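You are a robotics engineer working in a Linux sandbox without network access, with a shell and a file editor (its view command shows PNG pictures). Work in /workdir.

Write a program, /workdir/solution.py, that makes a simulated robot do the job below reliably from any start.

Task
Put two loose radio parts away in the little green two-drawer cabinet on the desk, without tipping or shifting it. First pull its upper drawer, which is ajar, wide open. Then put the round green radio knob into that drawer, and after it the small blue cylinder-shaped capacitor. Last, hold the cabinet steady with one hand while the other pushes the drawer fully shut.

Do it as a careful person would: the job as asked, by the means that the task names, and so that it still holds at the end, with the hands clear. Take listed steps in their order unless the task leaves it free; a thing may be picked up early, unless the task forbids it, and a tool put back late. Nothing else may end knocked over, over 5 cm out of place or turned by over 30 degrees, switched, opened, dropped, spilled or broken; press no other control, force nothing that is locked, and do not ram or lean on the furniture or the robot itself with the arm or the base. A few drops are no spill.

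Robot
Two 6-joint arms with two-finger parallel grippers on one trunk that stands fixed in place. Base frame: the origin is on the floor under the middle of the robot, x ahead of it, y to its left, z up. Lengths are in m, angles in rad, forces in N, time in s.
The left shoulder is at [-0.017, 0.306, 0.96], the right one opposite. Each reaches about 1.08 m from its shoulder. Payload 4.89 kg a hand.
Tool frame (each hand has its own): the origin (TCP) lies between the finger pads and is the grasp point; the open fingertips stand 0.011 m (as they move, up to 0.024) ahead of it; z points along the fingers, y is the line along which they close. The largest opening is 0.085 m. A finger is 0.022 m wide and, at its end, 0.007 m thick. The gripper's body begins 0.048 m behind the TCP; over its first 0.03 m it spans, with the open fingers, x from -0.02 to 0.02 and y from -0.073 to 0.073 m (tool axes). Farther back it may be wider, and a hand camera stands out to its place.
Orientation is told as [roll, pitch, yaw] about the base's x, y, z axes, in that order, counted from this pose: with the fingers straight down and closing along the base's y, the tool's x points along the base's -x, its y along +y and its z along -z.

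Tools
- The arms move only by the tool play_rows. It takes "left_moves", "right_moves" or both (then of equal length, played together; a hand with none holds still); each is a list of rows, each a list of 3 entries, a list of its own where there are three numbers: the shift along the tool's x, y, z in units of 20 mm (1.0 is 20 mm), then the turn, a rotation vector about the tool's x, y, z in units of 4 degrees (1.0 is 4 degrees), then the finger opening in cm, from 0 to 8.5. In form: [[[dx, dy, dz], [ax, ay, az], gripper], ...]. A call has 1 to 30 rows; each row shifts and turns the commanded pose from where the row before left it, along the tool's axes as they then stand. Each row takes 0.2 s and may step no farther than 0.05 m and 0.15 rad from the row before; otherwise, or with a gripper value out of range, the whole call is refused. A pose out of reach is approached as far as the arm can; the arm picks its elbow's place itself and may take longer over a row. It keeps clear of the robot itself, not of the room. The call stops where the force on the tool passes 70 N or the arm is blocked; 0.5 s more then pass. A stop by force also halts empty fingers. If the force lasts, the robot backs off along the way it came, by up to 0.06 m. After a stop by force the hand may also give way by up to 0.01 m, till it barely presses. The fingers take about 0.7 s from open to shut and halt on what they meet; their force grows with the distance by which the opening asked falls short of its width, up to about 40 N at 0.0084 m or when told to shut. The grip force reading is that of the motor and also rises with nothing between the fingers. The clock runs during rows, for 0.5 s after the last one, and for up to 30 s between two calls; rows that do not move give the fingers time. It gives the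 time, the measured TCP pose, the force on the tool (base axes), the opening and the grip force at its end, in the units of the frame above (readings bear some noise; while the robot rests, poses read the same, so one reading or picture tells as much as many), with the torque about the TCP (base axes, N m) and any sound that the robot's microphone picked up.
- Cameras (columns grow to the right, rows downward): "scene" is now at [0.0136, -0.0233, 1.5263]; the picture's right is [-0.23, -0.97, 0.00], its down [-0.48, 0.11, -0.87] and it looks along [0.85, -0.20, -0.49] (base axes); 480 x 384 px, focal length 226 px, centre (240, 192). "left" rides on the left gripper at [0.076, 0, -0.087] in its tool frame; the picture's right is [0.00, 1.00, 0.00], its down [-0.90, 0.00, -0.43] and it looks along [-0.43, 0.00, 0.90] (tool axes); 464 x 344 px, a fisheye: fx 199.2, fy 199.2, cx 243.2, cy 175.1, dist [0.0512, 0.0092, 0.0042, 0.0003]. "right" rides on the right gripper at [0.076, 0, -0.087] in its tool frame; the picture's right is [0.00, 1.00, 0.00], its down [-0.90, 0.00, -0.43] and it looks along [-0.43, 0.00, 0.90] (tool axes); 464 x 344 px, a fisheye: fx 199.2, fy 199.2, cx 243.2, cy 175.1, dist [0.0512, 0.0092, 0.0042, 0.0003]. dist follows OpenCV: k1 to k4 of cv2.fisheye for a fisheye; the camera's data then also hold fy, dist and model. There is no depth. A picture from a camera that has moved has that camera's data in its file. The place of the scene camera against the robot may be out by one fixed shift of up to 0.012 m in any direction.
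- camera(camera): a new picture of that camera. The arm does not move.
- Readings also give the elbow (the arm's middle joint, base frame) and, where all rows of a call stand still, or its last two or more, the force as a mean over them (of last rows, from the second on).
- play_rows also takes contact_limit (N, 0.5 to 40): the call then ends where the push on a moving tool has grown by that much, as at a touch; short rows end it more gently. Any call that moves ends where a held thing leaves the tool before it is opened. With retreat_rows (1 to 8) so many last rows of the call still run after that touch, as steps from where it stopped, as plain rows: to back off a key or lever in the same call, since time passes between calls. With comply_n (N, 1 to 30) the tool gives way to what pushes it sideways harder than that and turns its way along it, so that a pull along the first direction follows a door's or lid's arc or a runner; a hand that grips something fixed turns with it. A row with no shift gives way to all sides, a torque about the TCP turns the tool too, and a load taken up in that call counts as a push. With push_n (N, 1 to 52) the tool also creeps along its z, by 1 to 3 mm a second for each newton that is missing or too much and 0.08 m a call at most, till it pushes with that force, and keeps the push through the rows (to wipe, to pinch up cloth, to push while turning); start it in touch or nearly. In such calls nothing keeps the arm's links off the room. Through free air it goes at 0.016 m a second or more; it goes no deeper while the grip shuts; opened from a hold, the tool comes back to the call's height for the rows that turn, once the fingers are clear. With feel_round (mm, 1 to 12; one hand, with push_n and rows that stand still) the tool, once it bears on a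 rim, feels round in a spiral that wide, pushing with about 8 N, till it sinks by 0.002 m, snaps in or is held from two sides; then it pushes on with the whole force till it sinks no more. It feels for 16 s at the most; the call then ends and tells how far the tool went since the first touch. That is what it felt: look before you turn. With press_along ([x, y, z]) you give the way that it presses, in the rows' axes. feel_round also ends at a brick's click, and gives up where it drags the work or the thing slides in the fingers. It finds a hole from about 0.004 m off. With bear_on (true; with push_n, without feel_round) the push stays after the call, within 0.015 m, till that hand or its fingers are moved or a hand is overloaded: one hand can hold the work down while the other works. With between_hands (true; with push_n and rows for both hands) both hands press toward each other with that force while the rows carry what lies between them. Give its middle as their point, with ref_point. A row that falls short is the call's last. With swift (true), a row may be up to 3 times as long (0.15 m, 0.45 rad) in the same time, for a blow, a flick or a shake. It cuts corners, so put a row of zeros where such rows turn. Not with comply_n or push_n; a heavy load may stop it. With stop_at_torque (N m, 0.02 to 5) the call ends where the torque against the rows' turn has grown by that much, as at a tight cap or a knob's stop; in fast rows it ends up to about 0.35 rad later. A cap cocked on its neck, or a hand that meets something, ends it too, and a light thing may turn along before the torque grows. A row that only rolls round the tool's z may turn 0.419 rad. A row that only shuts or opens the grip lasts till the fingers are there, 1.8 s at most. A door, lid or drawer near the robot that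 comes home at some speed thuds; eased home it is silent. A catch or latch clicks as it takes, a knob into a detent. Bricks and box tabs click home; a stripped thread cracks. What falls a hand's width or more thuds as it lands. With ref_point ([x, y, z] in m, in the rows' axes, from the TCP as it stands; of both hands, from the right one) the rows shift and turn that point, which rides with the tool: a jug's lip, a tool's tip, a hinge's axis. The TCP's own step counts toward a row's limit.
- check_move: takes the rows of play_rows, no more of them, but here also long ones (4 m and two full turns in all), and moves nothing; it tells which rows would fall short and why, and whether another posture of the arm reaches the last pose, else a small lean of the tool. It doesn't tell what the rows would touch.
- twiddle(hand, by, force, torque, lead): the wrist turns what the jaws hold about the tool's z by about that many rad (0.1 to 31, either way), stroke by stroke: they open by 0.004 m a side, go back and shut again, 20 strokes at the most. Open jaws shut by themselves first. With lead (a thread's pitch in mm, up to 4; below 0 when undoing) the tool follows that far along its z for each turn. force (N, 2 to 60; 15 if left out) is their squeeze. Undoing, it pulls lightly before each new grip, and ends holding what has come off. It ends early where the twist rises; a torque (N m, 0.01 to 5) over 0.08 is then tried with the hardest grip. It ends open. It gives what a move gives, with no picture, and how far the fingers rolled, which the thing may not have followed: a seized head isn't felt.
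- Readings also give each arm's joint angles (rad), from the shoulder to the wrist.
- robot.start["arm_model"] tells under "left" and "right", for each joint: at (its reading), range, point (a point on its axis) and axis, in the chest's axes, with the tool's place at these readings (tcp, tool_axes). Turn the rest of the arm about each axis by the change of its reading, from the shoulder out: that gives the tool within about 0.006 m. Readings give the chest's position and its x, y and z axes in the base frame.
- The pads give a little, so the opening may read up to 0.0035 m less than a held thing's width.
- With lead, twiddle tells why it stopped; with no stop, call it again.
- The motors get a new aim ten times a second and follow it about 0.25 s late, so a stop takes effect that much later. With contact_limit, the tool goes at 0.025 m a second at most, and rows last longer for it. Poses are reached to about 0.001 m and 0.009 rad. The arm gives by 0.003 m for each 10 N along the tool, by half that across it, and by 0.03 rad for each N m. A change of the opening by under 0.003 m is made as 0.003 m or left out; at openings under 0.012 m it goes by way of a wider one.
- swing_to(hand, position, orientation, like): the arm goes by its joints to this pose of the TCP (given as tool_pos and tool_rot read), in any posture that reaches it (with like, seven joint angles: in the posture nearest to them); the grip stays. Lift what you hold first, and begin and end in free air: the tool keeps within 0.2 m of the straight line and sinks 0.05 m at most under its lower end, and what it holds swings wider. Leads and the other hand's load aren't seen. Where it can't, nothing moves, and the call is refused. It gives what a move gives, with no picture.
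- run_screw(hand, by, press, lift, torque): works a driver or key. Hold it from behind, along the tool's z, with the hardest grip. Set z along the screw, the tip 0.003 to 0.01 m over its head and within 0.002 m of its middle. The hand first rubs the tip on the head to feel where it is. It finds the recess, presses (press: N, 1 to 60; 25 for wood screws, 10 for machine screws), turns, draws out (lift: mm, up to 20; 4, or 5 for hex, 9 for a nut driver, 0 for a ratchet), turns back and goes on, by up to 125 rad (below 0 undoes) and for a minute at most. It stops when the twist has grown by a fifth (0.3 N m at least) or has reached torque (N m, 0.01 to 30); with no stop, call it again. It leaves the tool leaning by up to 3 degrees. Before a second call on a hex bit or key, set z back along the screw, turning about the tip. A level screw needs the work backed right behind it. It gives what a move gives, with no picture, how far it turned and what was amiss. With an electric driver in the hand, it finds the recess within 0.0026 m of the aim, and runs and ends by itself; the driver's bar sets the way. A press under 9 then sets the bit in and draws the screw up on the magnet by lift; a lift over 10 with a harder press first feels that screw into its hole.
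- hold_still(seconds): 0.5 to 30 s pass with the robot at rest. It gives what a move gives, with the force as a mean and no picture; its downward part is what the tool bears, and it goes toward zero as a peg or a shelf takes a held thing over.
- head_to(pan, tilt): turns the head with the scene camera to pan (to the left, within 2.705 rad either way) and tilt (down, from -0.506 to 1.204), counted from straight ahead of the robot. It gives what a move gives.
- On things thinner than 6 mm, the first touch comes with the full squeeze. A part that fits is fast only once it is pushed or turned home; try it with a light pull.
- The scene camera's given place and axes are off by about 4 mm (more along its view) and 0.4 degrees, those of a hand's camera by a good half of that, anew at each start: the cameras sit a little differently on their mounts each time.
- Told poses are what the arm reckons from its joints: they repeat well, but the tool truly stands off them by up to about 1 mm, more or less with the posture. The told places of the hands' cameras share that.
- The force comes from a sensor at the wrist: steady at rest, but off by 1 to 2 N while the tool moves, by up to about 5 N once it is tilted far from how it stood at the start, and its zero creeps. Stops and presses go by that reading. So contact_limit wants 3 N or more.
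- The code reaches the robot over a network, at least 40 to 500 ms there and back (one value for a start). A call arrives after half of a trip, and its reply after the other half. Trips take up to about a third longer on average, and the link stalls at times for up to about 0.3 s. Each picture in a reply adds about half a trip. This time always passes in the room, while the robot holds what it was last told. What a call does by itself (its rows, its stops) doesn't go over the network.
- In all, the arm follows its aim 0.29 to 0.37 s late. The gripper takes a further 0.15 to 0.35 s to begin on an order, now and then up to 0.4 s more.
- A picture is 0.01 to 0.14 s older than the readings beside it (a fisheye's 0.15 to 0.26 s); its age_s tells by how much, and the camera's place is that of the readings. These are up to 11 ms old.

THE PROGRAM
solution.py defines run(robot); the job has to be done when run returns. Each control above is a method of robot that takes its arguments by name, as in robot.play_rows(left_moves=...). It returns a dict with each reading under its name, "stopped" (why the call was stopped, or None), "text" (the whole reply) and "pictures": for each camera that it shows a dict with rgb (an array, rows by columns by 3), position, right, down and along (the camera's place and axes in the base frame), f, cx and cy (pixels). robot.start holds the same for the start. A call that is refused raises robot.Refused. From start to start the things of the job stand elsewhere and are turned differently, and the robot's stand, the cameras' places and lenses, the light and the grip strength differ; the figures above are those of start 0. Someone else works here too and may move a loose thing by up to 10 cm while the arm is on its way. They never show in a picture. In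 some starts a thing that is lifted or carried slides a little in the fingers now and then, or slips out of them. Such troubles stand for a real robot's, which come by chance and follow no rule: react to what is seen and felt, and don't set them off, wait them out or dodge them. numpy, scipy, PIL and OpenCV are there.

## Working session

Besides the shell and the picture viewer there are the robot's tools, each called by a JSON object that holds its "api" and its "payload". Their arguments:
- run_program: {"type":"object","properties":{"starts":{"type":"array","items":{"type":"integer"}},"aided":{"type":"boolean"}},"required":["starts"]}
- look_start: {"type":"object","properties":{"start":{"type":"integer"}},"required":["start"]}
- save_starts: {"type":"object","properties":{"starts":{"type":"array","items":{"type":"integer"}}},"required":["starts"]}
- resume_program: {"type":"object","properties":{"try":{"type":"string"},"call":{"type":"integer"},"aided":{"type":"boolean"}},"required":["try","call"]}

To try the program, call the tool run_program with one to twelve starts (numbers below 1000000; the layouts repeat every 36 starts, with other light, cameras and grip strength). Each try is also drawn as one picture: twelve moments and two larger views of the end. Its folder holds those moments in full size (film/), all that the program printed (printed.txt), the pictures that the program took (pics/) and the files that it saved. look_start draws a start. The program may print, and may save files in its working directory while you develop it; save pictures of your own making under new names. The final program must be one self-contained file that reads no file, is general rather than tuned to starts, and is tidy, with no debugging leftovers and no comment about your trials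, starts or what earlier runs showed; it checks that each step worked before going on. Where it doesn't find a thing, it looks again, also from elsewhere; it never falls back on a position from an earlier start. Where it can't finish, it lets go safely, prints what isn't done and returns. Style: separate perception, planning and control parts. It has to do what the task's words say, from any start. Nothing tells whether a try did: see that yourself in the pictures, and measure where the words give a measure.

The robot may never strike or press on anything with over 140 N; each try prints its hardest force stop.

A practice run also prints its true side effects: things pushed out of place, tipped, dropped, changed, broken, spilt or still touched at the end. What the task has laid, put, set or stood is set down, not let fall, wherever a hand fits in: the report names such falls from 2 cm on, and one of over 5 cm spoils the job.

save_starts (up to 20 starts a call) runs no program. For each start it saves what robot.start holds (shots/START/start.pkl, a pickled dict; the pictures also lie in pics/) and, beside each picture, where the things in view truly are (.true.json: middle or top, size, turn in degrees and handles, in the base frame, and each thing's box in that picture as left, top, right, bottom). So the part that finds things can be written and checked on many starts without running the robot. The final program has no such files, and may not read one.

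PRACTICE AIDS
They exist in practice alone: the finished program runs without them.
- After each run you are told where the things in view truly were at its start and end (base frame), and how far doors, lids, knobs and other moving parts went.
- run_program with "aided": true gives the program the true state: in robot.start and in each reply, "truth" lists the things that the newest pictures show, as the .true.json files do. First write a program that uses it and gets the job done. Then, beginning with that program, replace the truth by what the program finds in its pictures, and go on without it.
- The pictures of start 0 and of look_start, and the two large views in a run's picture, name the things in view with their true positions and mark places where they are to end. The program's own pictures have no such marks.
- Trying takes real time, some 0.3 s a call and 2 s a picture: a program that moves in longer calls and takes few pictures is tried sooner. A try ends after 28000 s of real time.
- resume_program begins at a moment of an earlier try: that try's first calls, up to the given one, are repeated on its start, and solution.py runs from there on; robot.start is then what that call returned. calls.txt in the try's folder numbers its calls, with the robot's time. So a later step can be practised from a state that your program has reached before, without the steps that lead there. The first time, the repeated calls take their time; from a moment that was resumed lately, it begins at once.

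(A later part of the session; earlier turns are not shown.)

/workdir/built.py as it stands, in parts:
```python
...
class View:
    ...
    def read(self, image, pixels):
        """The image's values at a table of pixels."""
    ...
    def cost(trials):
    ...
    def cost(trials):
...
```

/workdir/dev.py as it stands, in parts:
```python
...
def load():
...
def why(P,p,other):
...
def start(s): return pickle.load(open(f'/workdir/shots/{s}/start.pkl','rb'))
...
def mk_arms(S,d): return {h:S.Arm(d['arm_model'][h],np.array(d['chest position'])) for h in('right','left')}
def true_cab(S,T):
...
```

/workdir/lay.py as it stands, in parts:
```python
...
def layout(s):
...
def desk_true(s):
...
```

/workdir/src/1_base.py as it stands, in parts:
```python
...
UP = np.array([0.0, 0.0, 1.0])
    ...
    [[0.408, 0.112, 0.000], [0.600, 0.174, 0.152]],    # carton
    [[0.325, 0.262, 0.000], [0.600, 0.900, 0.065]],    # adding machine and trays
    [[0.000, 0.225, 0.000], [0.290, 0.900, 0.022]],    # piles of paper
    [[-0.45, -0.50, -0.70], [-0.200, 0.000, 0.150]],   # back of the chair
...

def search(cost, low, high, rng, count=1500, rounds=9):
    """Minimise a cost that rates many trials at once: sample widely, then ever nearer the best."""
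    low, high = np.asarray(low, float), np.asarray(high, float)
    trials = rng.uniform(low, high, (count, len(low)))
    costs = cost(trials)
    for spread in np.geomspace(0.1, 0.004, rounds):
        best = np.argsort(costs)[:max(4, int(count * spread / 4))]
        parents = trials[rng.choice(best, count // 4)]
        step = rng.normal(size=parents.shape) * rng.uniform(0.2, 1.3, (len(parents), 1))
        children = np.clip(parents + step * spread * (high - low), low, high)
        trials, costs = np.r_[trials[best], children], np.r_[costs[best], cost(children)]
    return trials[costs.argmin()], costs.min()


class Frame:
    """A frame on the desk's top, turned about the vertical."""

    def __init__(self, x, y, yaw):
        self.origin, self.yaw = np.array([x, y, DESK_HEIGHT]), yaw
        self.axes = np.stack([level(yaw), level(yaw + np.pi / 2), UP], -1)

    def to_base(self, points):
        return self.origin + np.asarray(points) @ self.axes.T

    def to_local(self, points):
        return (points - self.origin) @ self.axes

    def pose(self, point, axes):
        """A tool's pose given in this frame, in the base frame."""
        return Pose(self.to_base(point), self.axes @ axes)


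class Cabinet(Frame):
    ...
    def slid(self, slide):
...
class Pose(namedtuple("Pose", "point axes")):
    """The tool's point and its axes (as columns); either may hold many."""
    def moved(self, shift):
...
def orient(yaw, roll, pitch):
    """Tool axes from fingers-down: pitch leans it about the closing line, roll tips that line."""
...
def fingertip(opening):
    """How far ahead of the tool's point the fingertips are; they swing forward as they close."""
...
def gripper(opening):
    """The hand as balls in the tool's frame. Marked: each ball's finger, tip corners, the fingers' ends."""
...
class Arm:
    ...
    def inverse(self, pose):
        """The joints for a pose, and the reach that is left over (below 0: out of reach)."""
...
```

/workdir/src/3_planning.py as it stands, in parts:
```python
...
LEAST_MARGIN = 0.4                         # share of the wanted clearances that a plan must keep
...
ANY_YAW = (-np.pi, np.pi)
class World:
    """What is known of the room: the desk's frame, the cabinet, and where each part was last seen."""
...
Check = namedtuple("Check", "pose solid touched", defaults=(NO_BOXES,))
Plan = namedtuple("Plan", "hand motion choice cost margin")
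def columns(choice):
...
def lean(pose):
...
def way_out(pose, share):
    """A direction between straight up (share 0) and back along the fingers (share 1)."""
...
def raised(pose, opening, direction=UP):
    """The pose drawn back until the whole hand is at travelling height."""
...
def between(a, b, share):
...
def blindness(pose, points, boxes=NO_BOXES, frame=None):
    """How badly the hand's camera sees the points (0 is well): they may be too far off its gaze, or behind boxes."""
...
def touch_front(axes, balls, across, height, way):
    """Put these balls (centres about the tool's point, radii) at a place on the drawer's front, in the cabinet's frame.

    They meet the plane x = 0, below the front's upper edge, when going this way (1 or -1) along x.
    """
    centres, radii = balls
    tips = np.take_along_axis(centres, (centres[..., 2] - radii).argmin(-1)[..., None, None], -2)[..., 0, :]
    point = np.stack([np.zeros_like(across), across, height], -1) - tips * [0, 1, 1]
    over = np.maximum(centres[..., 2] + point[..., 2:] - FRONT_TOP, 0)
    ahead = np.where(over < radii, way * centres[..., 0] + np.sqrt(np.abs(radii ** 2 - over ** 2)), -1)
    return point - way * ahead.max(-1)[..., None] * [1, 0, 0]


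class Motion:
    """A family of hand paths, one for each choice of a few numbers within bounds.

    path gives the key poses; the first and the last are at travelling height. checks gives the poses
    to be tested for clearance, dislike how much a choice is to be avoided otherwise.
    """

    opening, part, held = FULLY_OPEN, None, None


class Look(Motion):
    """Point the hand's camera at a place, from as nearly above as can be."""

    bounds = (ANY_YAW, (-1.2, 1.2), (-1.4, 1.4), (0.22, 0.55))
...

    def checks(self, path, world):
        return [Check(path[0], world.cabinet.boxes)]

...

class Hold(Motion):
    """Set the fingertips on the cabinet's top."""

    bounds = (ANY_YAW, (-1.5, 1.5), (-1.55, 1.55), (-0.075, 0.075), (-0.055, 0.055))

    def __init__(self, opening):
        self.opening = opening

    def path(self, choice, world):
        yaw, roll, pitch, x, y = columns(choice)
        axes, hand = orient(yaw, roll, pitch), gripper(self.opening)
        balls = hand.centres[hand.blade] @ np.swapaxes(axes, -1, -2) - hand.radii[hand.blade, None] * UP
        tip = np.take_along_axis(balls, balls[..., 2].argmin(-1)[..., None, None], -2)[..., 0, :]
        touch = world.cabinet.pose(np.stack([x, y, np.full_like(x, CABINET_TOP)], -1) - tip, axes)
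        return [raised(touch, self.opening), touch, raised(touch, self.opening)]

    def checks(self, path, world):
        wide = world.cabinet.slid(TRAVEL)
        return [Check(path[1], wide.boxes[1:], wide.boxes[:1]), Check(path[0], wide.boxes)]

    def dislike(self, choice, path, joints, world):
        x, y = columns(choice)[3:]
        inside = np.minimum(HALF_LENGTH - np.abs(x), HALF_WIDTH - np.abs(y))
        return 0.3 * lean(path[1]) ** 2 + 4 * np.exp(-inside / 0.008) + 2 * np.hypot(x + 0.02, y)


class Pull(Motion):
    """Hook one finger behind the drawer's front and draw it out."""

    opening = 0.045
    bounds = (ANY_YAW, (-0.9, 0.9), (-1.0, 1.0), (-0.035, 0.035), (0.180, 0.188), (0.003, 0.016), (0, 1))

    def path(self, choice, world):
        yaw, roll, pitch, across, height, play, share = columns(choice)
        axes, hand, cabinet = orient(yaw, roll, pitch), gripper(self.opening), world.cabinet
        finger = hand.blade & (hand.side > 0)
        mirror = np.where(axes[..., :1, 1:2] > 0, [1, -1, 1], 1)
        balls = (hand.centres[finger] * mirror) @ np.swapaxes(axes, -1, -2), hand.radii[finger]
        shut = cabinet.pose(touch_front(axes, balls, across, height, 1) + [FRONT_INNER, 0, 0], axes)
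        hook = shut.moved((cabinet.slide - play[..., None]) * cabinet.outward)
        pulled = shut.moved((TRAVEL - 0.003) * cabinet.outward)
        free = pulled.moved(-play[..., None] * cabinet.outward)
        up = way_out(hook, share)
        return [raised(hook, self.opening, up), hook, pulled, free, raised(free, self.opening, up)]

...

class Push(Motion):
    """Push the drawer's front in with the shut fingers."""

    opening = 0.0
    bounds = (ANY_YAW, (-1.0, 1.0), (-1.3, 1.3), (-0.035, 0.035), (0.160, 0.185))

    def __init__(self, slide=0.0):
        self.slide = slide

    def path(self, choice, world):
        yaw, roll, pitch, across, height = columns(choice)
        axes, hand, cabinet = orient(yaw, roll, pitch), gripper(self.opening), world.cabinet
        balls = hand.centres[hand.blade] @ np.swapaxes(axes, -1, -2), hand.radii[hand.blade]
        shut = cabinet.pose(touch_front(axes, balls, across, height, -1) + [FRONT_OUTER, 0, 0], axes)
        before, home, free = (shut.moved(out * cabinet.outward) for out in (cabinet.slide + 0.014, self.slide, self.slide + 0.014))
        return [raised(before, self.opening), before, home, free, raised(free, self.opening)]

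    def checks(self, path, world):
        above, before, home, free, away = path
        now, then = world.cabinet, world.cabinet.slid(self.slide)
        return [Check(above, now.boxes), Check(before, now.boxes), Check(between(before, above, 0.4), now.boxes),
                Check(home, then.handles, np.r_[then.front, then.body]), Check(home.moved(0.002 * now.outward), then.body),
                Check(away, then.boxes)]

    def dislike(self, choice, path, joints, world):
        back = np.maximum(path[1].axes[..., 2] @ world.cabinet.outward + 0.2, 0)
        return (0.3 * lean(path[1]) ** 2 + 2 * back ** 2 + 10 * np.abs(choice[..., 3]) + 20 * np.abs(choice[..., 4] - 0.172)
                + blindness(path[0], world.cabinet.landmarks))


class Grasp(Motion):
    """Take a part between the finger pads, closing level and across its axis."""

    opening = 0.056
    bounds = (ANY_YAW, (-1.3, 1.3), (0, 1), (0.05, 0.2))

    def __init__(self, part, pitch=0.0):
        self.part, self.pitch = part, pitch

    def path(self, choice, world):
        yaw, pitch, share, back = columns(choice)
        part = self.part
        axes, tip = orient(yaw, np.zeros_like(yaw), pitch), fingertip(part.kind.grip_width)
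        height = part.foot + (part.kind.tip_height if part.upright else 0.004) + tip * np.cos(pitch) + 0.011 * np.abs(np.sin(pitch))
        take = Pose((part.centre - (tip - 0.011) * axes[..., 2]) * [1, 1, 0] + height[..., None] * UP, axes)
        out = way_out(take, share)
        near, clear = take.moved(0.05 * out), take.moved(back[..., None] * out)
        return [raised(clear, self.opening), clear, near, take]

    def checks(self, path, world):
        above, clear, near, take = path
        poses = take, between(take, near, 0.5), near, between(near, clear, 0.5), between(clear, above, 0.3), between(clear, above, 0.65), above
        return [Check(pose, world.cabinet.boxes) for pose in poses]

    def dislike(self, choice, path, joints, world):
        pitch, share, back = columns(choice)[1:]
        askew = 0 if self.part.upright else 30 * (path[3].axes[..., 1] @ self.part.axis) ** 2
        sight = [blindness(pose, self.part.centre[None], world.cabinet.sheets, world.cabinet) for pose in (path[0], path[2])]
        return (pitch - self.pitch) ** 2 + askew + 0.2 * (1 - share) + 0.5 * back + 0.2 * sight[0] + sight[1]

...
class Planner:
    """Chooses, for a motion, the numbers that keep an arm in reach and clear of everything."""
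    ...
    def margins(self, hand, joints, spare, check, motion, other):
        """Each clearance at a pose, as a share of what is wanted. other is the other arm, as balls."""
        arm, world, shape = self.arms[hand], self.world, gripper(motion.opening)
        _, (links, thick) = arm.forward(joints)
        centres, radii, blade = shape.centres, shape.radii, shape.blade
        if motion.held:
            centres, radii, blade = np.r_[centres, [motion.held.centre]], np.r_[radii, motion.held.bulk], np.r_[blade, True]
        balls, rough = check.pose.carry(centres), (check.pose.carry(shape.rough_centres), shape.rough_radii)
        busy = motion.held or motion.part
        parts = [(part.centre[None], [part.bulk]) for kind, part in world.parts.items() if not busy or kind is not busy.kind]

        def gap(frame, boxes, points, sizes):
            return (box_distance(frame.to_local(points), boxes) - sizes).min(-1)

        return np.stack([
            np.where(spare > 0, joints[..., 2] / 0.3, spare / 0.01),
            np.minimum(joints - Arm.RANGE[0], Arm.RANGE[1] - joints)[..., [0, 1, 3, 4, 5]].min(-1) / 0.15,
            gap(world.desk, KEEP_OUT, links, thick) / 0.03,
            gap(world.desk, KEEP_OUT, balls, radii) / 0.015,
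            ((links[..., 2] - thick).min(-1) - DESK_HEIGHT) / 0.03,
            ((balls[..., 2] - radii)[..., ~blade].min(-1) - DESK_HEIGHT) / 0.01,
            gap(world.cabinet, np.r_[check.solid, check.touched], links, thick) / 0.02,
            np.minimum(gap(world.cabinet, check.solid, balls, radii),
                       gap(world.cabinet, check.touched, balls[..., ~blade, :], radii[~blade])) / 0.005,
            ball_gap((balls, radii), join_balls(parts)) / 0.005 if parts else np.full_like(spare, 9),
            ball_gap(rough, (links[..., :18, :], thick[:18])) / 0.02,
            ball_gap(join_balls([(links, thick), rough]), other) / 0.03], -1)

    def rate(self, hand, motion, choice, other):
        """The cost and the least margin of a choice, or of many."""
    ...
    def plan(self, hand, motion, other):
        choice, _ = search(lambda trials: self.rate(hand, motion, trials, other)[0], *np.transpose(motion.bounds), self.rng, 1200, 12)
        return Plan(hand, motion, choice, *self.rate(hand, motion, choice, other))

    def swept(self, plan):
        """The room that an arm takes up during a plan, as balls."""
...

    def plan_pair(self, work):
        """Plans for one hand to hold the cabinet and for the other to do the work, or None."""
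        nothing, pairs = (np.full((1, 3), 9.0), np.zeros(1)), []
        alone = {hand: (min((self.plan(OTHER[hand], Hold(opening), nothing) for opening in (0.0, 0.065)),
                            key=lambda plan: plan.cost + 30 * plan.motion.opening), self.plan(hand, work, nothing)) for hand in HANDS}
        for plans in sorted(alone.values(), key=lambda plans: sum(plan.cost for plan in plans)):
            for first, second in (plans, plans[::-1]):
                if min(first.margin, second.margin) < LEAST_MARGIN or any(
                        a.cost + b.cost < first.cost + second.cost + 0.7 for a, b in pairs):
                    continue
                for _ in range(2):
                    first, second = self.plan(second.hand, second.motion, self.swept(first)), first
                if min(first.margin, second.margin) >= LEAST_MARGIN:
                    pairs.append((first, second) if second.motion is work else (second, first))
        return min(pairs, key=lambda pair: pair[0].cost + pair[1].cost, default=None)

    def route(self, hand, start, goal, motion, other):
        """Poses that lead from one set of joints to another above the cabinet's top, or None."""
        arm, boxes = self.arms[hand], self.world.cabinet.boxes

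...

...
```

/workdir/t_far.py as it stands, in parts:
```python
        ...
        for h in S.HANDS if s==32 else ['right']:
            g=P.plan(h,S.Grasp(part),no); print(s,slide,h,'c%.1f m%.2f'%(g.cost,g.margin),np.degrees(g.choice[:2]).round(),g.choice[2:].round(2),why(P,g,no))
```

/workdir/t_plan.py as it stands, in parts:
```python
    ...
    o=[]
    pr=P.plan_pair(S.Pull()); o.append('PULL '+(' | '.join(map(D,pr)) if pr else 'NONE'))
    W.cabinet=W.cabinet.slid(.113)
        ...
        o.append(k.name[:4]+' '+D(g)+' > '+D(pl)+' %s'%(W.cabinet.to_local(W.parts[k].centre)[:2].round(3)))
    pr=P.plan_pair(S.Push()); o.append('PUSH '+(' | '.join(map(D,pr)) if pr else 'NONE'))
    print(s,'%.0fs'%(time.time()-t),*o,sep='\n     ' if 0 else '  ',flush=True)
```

View /workdir/v/a.png

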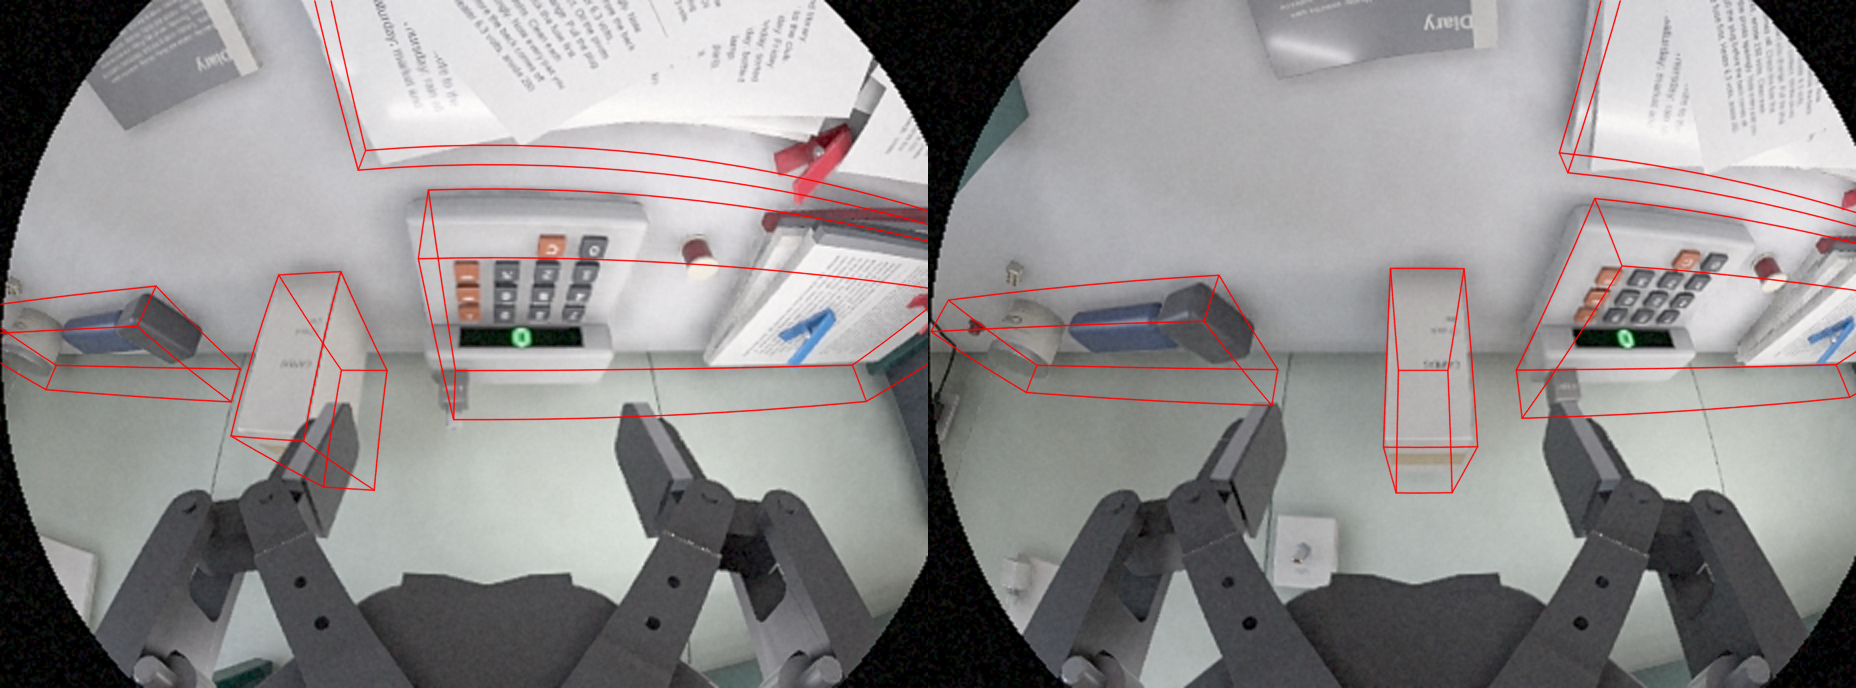

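```bash
cd /workdir && python - <<'EOF'
p='src/1_base.py'; s=open(p).read()
s=s.replace('''    [[0.325, 0.262, 0.000], [0.600, 0.900, 0.065]],    # adding machine and trays
''','''    [[0.325, 0.250, 0.000], [0.600, 0.900, 0.040]],    # adding machine and trays
    [[0.420, 0.250, 0.000], [0.600, 0.900, 0.080]],
''')
a=s.index('def search('); b=s.index('class Frame')
s=s[:a]+'''def search(cost, low, high, rng, count=1500, rounds=9):
    """Minimise a cost that rates many trials at once: sample widely, then ever nearer the best."""
    low, high = np.asarray(low, float), np.asarray(high, float)
    trials = rng.uniform(low, high, (count, len(low)))
    costs = cost(trials)
    for spread in np.geomspace(0.1, 0.004, rounds):
        best = np.argsort(costs)[:max(10, int(count * spread / 4))]
        parents, one, another = trials[rng.choice(best, (3, count // 4))]
        size, blind = rng.uniform(0.1, 1.2, (len(parents), 1)), rng.random((len(parents), 1)) < 0.5
        step = np.where(blind, rng.normal(size=parents.shape) * spread * (high - low), one - another)
        children = np.clip(parents + size * step, low, high)
        trials, costs = np.r_[trials[best], children], np.r_[costs[best], cost(children)]
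    return trials[costs.argmin()], costs.min()


'''+s[b:]
open(p,'w').write(s)
p='src/3_planning.py'; s=open(p).read()
a=s.index('class Grasp('); b=s.index('    def checks',a)
s=s[:a]+'''class Grasp(Motion):
    """Take a part between the finger pads, closing across its axis."""

    opening = 0.054
    bounds = (ANY_YAW, (-0.15, 0.15), (-1.3, 1.3), (-0.008, 0.008), (0, 1), (0.05, 0.22))

    def __init__(self, part, pitch=0.0):
        self.part, self.pitch = part, pitch

    def path(self, choice, world):
        yaw, roll, pitch, aside, share, back = columns(choice)
        part, axes, tip = self.part, orient(yaw, roll, pitch), fingertip(self.part.kind.grip_width)
        height = part.foot + (part.kind.tip_height if part.upright else 0.004) + 0.012 * np.abs(roll)
        height = height + tip * np.cos(pitch) + 0.011 * np.abs(np.sin(pitch))
        pads = (tip - 0.011) * axes[..., 2] + aside[..., None] * axes[..., 0]
        take = Pose((part.centre - pads) * [1, 1, 0] + height[..., None] * UP, axes)
        out = way_out(take, share)
        near, clear = take.moved(0.05 * out), take.moved(back[..., None] * out)
        return [raised(clear, self.opening), clear, near, take]

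'''+s[b:]
s=s.replace('''        pitch, share, back = columns(choice)[1:]
''','''        roll, pitch, aside, share, back = columns(choice)[1:]
''')
s=s.replace('''        return (pitch - self.pitch) ** 2 + askew + 0.2 * (1 - share) + 0.5 * back + 0.2 * sight[0] + sight[1]''','''        return ((pitch - self.pitch) ** 2 + askew + 10 * np.abs(roll) + 200 * np.abs(aside) + 0.2 * (1 - share) + 0.5 * back
                + 0.2 * sight[0] + sight[1])''')
s=s.replace('''        choice, _ = search(lambda trials: self.rate(hand, motion, trials, other)[0], *np.transpose(motion.bounds), self.rng, 1200, 12)
        return Plan(hand, motion, choice, *self.rate(hand, motion, choice, other))
''','''        """The best plan found; where room is tight the search goes on for longer."""
        plans = []
        for count, rounds in ((800, 14), (2000, 20), (2000, 20)):
            choice, _ = search(lambda trials: self.rate(hand, motion, trials, other)[0], *np.transpose(motion.bounds),
                               self.rng, count, rounds)
            plans.append(Plan(hand, motion, choice, *self.rate(hand, motion, choice, other)))
            best = min(plans, key=lambda plan: plan.cost)
            if not -1.5 < best.margin < 0.8:
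                break
        return best
''')
open(p,'w').write(s)
s=open('t_far.py').read().replace("np.degrees(g.choice[:2]).round(),g.choice[2:].round(2)","np.degrees(g.choice[:3]).round(),g.choice[3:].round(3)")
open('t_far.py','w').write(s)
EOF
export OMP_NUM_THREADS=1 OPENBLAS_NUM_THREADS=1; time python t_far.py 15 27 28 29 31 & python - <<'EOF'
from dev import *
import lay
S=load(); rng=np.random.default_rng(0); s=18
d=start(s); arms=mk_arms(S,d); T=lay.layout(s); f=lay.desk_true(s)
W=S.World(); W.desk=S.Frame(*lay.to_base(f,[0,-.253,0])[:2],f[2]); W.cabinet=true_cab(S,T); print(W.cabinet.state)
P=S.Planner(arms,W,rng); no=(np.full((1,3),9.),np.zeros(1))
for o in (0,.045,.065,.085):
    g=P.plan('left',S.Hold(o),no); print(o,'c%.1f m%.2f'%(g.cost,g.margin),np.degrees(g.choice[:3]).round(),g.choice[3:].round(4),why(P,g,no),arms['left'].inverse(g.motion.path(g.choice,W)[1]))
EOF
wait
```

```text
[ 0.902  -0.442   1.2428  0.025 ]
0 c56.9 m-1.47 [  9. -68.  35.] [0.075 0.055] reach-1.5 (array([0.5986, 1.6043, 0.    , 2.8503, 1.3617, 1.7327]), np.float64(-0.014496090647940663))
0.045 c68.9 m-1.82 [ 66. -12.  71.] [0.075 0.055] reach-1.8,joint0.7 (array([0.6006, 1.5922, 0.    , 2.8321, 1.5008, 2.9019]), np.float64(-0.018214545785824154))
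0.065 c69.2 m-1.88 [-127.   -0.  -72.] [0.075 0.055] reach-1.9 (array([ 0.5927,  1.6042,  0.    ,  2.8363,  1.2165, -0.1212]), np.float64(-0.017111137553533995))
0.085 c78.1 m-2.08 [47.  0. 68.] [0.075 0.055] reach-2.1,joint0.4 (array([0.5775, 1.5837, 0.    , 2.7219, 1.1023, 2.9361]), np.float64(-0.020566047202682736))
15 0.025 right c4.6 m0.95 [-132.    8.  -17.] [-0.005  0.354  0.05 ] cabL0.9,reach1.0
15 0.113 right c76.9 m-1.95 [116.  -4. -29.] [-0.004  0.078  0.058] cabH-2.0,furnL0.4,reach0.5
27 0.025 right c9.0 m0.24 [ 32.  -0. -16.] [-0.008  1.     0.22 ] cabL0.2,reach0.7,furnL0.8
27 0.113 right c9.0 m0.25 [ 33.  -1. -16.] [-0.008  1.     0.22 ] cabL0.2,reach0.7,furnL0.8
28 0.025 right c1.5 m1.13 [ 56.  -2. -16.] [0.    0.988 0.179] 
28 0.113 right c2.3 m0.83 [-130.    2.   15.] [-0.     0.996  0.161] cabL0.8
29 0.025 right c0.9 m1.42 [-32.   0. -46.] [-0.    1.    0.22] 
29 0.113 right c4.7 m0.81 [115.  -3.  66.] [0.    0.858 0.157] joint0.8,furnL0.9,cabH0.9
31 0.025 right c22.1 m-0.19 [ 20.   4. -17.] [-0.008  0.979  0.219] cabL-0.2,reach0.5,furnL0.7
31 0.113 right c22.6 m-0.22 [ 32.  -2. -17.] [-0.008  1.     0.22 ] cabL-0.2,reach0.5,furnL0.7
real	0m26.767s
user	0m25.889s
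sys	0m0.795s
```

```bash
cd /workdir && python - <<'EOF'
p='src/3_planning.py'; s=open(p).read()
a=s.index('class Hold('); b=s.index('class Pull(')
s=s[:a]+'''class Hold(Motion):
    """Set the shut fingers on the cabinet's top, or one finger of the open hand, which reaches a little farther."""

    bounds = (ANY_YAW, (-1.5, 1.5), (-1.55, 1.55), (-0.077, 0.077), (-0.057, 0.057), (0, 0.8))

    def __init__(self, opening):
        self.opening = opening

    def touching(self):
        hand = gripper(self.opening)
        return hand.blade & ((hand.side > 0) | (self.opening == 0))

    def path(self, choice, world):
        yaw, roll, pitch, x, y, share = columns(choice)
        axes, hand, tips = orient(yaw, roll, pitch), gripper(self.opening), self.touching()
        balls = hand.centres[tips] @ np.swapaxes(axes, -1, -2) - hand.radii[tips, None] * UP
        tip = np.take_along_axis(balls, balls[..., 2].argmin(-1)[..., None, None], -2)[..., 0, :]
        touch = world.cabinet.pose(np.stack([x, y, np.full_like(x, CABINET_TOP)], -1) - tip, axes)
        over = touch.moved(0.006 * UP)
        return [raised(over, self.opening, way_out(over, share)), over, touch]

    def checks(self, path, world):
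        above, over, touch = path
        boxes = np.r_[world.cabinet.boxes[1:], world.cabinet.slid(TRAVEL).boxes[1:]]
        return [Check(pose, boxes, world.cabinet.body[:1]) for pose in (touch, between(over, above, 0.4), above)]

    def dislike(self, choice, path, joints, world):
        x, y = columns(choice)[3:5]
        inside = np.minimum(HALF_LENGTH - np.abs(x), HALF_WIDTH - np.abs(y))
        return 0.3 * lean(path[2]) ** 2 + 5 * np.exp(-inside / 0.008) + 2 * np.hypot(x + 0.02, y) + 30 * self.opening


'''+s[b:]
s=s.replace('''    opening, part, held = FULLY_OPEN, None, None
''','''    opening, part, held = FULLY_OPEN, None, None

    def touching(self):
        """Which of the hand's balls may meet what is touched."""
        return gripper(self.opening).blade
''')
s=s.replace("centres, radii, blade = shape.centres, shape.radii, shape.blade","centres, radii, blade = shape.centres, shape.radii, motion.touching()")
s=s.replace("joints[..., 2] / 0.3, spare / 0.01)","(joints[..., 2] - 0.02) / 0.17, spare / 0.004)")
s=s.replace("np.r_[check.solid, check.touched], links, thick) / 0.02","np.r_[check.solid, check.touched], links, thick) / 0.012")
s=s.replace('''        alone = {hand: (min((self.plan(OTHER[hand], Hold(opening), nothing) for opening in (0.0, 0.065)),
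                            key=lambda plan: plan.cost + 30 * plan.motion.opening), self.plan(hand, work, nothing)) for hand in HANDS}
        for plans in sorted(alone.values(), key=lambda plans: sum(plan.cost for plan in plans)):
''','''        alone = []
        for hand in HANDS:
            hold = self.plan(OTHER[hand], Hold(0.0), nothing)
            if hold.cost > 4:
                hold = min(hold, self.plan(OTHER[hand], Hold(0.06), nothing), key=lambda plan: plan.cost)
            alone.append((hold, self.plan(hand, work, nothing)))
        for plans in sorted(alone, key=lambda plans: sum(plan.cost for plan in plans)):
''')
open(p,'w').write(s)
EOF
export OMP_NUM_THREADS=1 OPENBLAS_NUM_THREADS=1; python - <<'EOF'
from dev import *
import lay
S=load(); rng=np.random.default_rng(0); s=18
d=start(s); arms=mk_arms(S,d); T=lay.layout(s); f=lay.desk_true(s)
W=S.World(); W.desk=S.Frame(*lay.to_base(f,[0,-.253,0])[:2],f[2]); W.cabinet=true_cab(S,T); print(W.cabinet.state)
P=S.Planner(arms,W,rng); no=(np.full((1,3),9.),np.zeros(1))
for o in (.045,.06,.06,.075):
    g=P.plan('left',S.Hold(o),no); print(o,'c%.1f m%.2f'%(g.cost,g.margin),np.degrees(g.choice[:3]).round(),g.choice[3:].round(4),why(P,g,no),arms['left'].inverse(g.motion.path(g.choice,W)[2]))
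sw=P.swept(g)
for m in (S.Pull(),S.Push()):
    p=P.plan('right',m,sw); print('c%.1f m%.2f'%(p.cost,p.margin),np.degrees(p.choice[:3]).round(),p.choice[3:],why(P,p,sw)); W.cabinet=W.cabinet.slid(.113)
EOF
```

```text
[ 0.902  -0.442   1.2428  0.025 ]
0.045 c26.1 m-0.36 [151.  64.  -0.] [0.077  0.057  0.4491] reach-0.4 (array([ 0.5947,  1.5918,  0.    ,  2.6913,  1.3543, -1.6798]), np.float64(-0.001425128269165521))
0.06 c21.3 m-0.18 [151.  62.  -0.] [0.077 0.057 0.8  ] reach-0.2 (array([ 0.5947,  1.592 ,  0.    ,  2.6642,  1.3558, -1.6864]), np.float64(-0.0007332367221623004))
0.06 c28.4 m-0.42 [-180.   59.  -27.] [0.077  0.057  0.7962] reach-0.4 (array([ 0.5963,  1.5936,  0.    ,  2.6797,  1.3329, -1.4316]), np.float64(-0.0016723343643983979))
0.075 c23.8 m-0.25 [151.  60.  -0.] [0.077  0.057  0.1566] reach-0.3 (array([ 0.595 ,  1.592 ,  0.    ,  2.6343,  1.3579, -1.6931]), np.float64(-0.0010066515450937175))
c5.9 m0.67 [ 37. -25. -34.] [-0.0124  0.188   0.0051  0.7284] cabH0.7,furnL0.7,other1.0
c8.3 m0.41 [ 35. -22. -42.] [0.0004 0.1842] cabH0.4,other0.7,furnL0.7
```

```bash
cd /workdir && python - <<'EOF'
p='src/3_planning.py'; s=open(p).read()
s=s.replace('''class Hold(Motion):
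    """Set the shut fingers on the cabinet's top, or one finger of the open hand, which reaches a little farther."""

    bounds = (ANY_YAW, (-1.5, 1.5), (-1.55, 1.55), (-0.077, 0.077), (-0.057, 0.057), (0, 0.8))

    def __init__(self, opening):
        self.opening = opening

    def touching(self):
        hand = gripper(self.opening)
        return hand.blade & ((hand.side > 0) | (self.opening == 0))
''','''class Touch(Motion):
    """A motion made with the shut fingers, or with one finger of the open hand, which reaches a little farther."""

    OPENINGS = (0.0, 0.06)

    def __init__(self, opening):
        self.opening = opening

    def touching(self):
        hand = gripper(self.opening)
        return hand.blade & ((hand.side > 0) | (self.opening == 0))


class Hold(Touch):
    """Set the fingertips on the cabinet's top."""

    bounds = (ANY_YAW, (-1.5, 1.5), (-1.55, 1.55), (-0.075, 0.075), (-0.055, 0.055), (0, 0.8))
''')
a=s.index('class Push('); b=s.index('        shut = cabinet.pose',a)
s=s[:a]+'''class Push(Touch):
    """Push the drawer's front in, to a given slide."""

    bounds = (ANY_YAW, (-1.3, 1.3), (-1.4, 1.4), (-0.054, 0.054), (0.160, 0.187))

    def __init__(self, opening, slide):
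        super().__init__(opening)
        self.slide = slide

    def path(self, choice, world):
        yaw, roll, pitch, across, height = columns(choice)
        axes, hand, tips, cabinet = orient(yaw, roll, pitch), gripper(self.opening), self.touching(), world.cabinet
        balls = hand.centres[tips] @ np.swapaxes(axes, -1, -2), hand.radii[tips]
'''+s[b:]
s=s.replace('''        return (0.3 * lean(path[1]) ** 2 + 2 * back ** 2 + 10 * np.abs(choice[..., 3]) + 20 * np.abs(choice[..., 4] - 0.172)
                + blindness(path[0], world.cabinet.landmarks))''','''        across, height = columns(choice)[3:]
        return (0.3 * lean(path[1]) ** 2 + 2 * back ** 2 + 1200 * across ** 2 + 20 * np.abs(height - 0.172) + 30 * self.opening
                + blindness(path[0], world.cabinet.landmarks))''')
s=s.replace('''    over = np.maximum(centres[..., 2] + point[..., 2:] - FRONT_TOP, 0)
''','''    over = np.hypot(np.maximum(centres[..., 2] + point[..., 2:] - FRONT_TOP, 0),
                    np.maximum(np.abs(centres[..., 1] + point[..., 1:2]) - FRONT_HALF, 0))
''')
s=s.replace("    They meet the plane x = 0, below the front's upper edge, when going this way (1 or -1) along x.","    They meet the plane x = 0, within the front's edges, when going this way (1 or -1) along x.")
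a=s.index('    def plan_pair('); b=s.index('    def route(')
s=s[:a]+'''    def plan_any(self, hand, motions, other):
        """The best plan among several motions; later ones are tried only while the earlier ones come out poorly."""
        plans = []
        for motion in motions:
            if all(plan.cost > 4 for plan in plans):
                plans.append(self.plan(hand, motion, other))
        return min(plans, key=lambda plan: plan.cost)

    def plan_pair(self, works):
        """Plans (hold, work): one hand holds the cabinet while the other does one of these motions. None if there are none."""
        nobody, holds, pairs = (np.full((1, 3), 9.0), np.zeros(1)), [Hold(opening) for opening in Touch.OPENINGS], []
        alone = [(self.plan_any(OTHER[hand], holds, nobody), self.plan_any(hand, works, nobody)) for hand in HANDS]
        for plans in sorted(alone, key=lambda plans: sum(plan.cost for plan in plans)):
            for first, second in (plans, plans[::-1]):
                if min(first.margin, second.margin) < LEAST_MARGIN or any(
                        a.cost + b.cost < first.cost + second.cost + 0.7 for a, b in pairs):
                    continue
                for _ in range(2):
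                    first, second = self.plan(second.hand, second.motion, self.swept(first)), first
                if min(first.margin, second.margin) >= LEAST_MARGIN:
                    pairs.append((first, second) if first.motion in holds else (second, first))
        return min(pairs, key=lambda pair: pair[0].cost + pair[1].cost, default=None)

'''+s[b:]
open(p,'w').write(s)
s=open('t_plan.py').read()
s=s.replace("plan_pair(S.Pull())","plan_pair([S.Pull()])").replace("plan_pair(S.Push())","plan_pair([S.Push(o,0.) for o in S.Touch.OPENINGS])")
open('t_plan.py','w').write(s)
EOF
export OMP_NUM_THREADS=1 OPENBLAS_NUM_THREADS=1; (python t_plan.py 18 19 25 30 > v/p1.txt 2>&1 &) ; python t_plan.py 5 31 33 34 > v/p2.txt 2>&1; sleep 10; cat v/p1.txt v/p2.txt | sed 's/ \[[^]]*\]  \(capa\|PUSH\)/  \1/g'
```

```text
18  48s  PULL NONE  knob r c0.7 m1.2 27d  > r c1.5 m1.1 18d   capa r c0.1 m2.0  4d  > r c1.3 m1.1 17d   PUSH r c0.3 m1.2 21d  | l c6.8 m1.0 64d 
19  60s  PULL l c0.2 m2.2 44d  | r c3.0 m0.4 10d furnL0.4  knob r c0.1 m1.7  9d  > r c2.4 m0.6 20d furnL0.6  capa r c0.1 m1.9  8d  > r c2.5 m0.5  4d furnL0.5  PUSH l c0.2 m2.2 46d  | r c2.9 m0.4 31d furnL0.4
25  81s  PULL l c0.1 m2.3 35d  | r c3.1 m0.4 12d furnL0.4  knob r c0.2 m1.6 10d  > r c2.3 m0.6 18d furnL0.6  capa r c0.1 m2.2  2d  > r c2.4 m0.5  5d furnL0.5  PUSH l c0.1 m2.4 36d  | r c3.0 m0.4 31d furnL0.4
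5  46s  PULL r c0.2 m1.5 23d  | l c1.1 m1.3 56d   knob r c0.5 m2.0 34d  > r c1.3 m1.2 20d   capa r c0.1 m2.1  1d  > r c2.4 m0.6  7d cabH0.6  PUSH r c0.2 m1.5 21d  | l c2.2 m1.3 81d 
31  28s  PULL l c0.4 m1.7 54d  | r c1.7 m0.9 15d cabH0.9  knob NONE [0.455 0.039]  capa r c0.0 m2.2  2d  > r c0.5 m1.2  4d   PUSH l c0.3 m1.7 44d  | r c2.7 m0.9 23d furnL0.9,cabH1.0
33  56s  PULL l c0.6 m1.6 63d  | r c2.8 m0.8 16d cabH0.8  capa r c0.0 m3.2  2d  > r c0.2 m1.7  7d   PUSH l c1.0 m1.1 63d  | r c2.3 m1.0 22d cabH1.0
34  63s  PULL l c0.3 m2.0 47d  | r c2.7 m0.6 12d furnL0.6  knob r c0.4 m1.5  8d  > r c1.9 m0.7 18d furnL0.7  capa r c0.1 m2.0  0d  > r c1.7 m0.7 16d furnL0.7  PUSH l c0.3 m2.1 49d  | r c2.9 m0.4 31d furnL0.4
```

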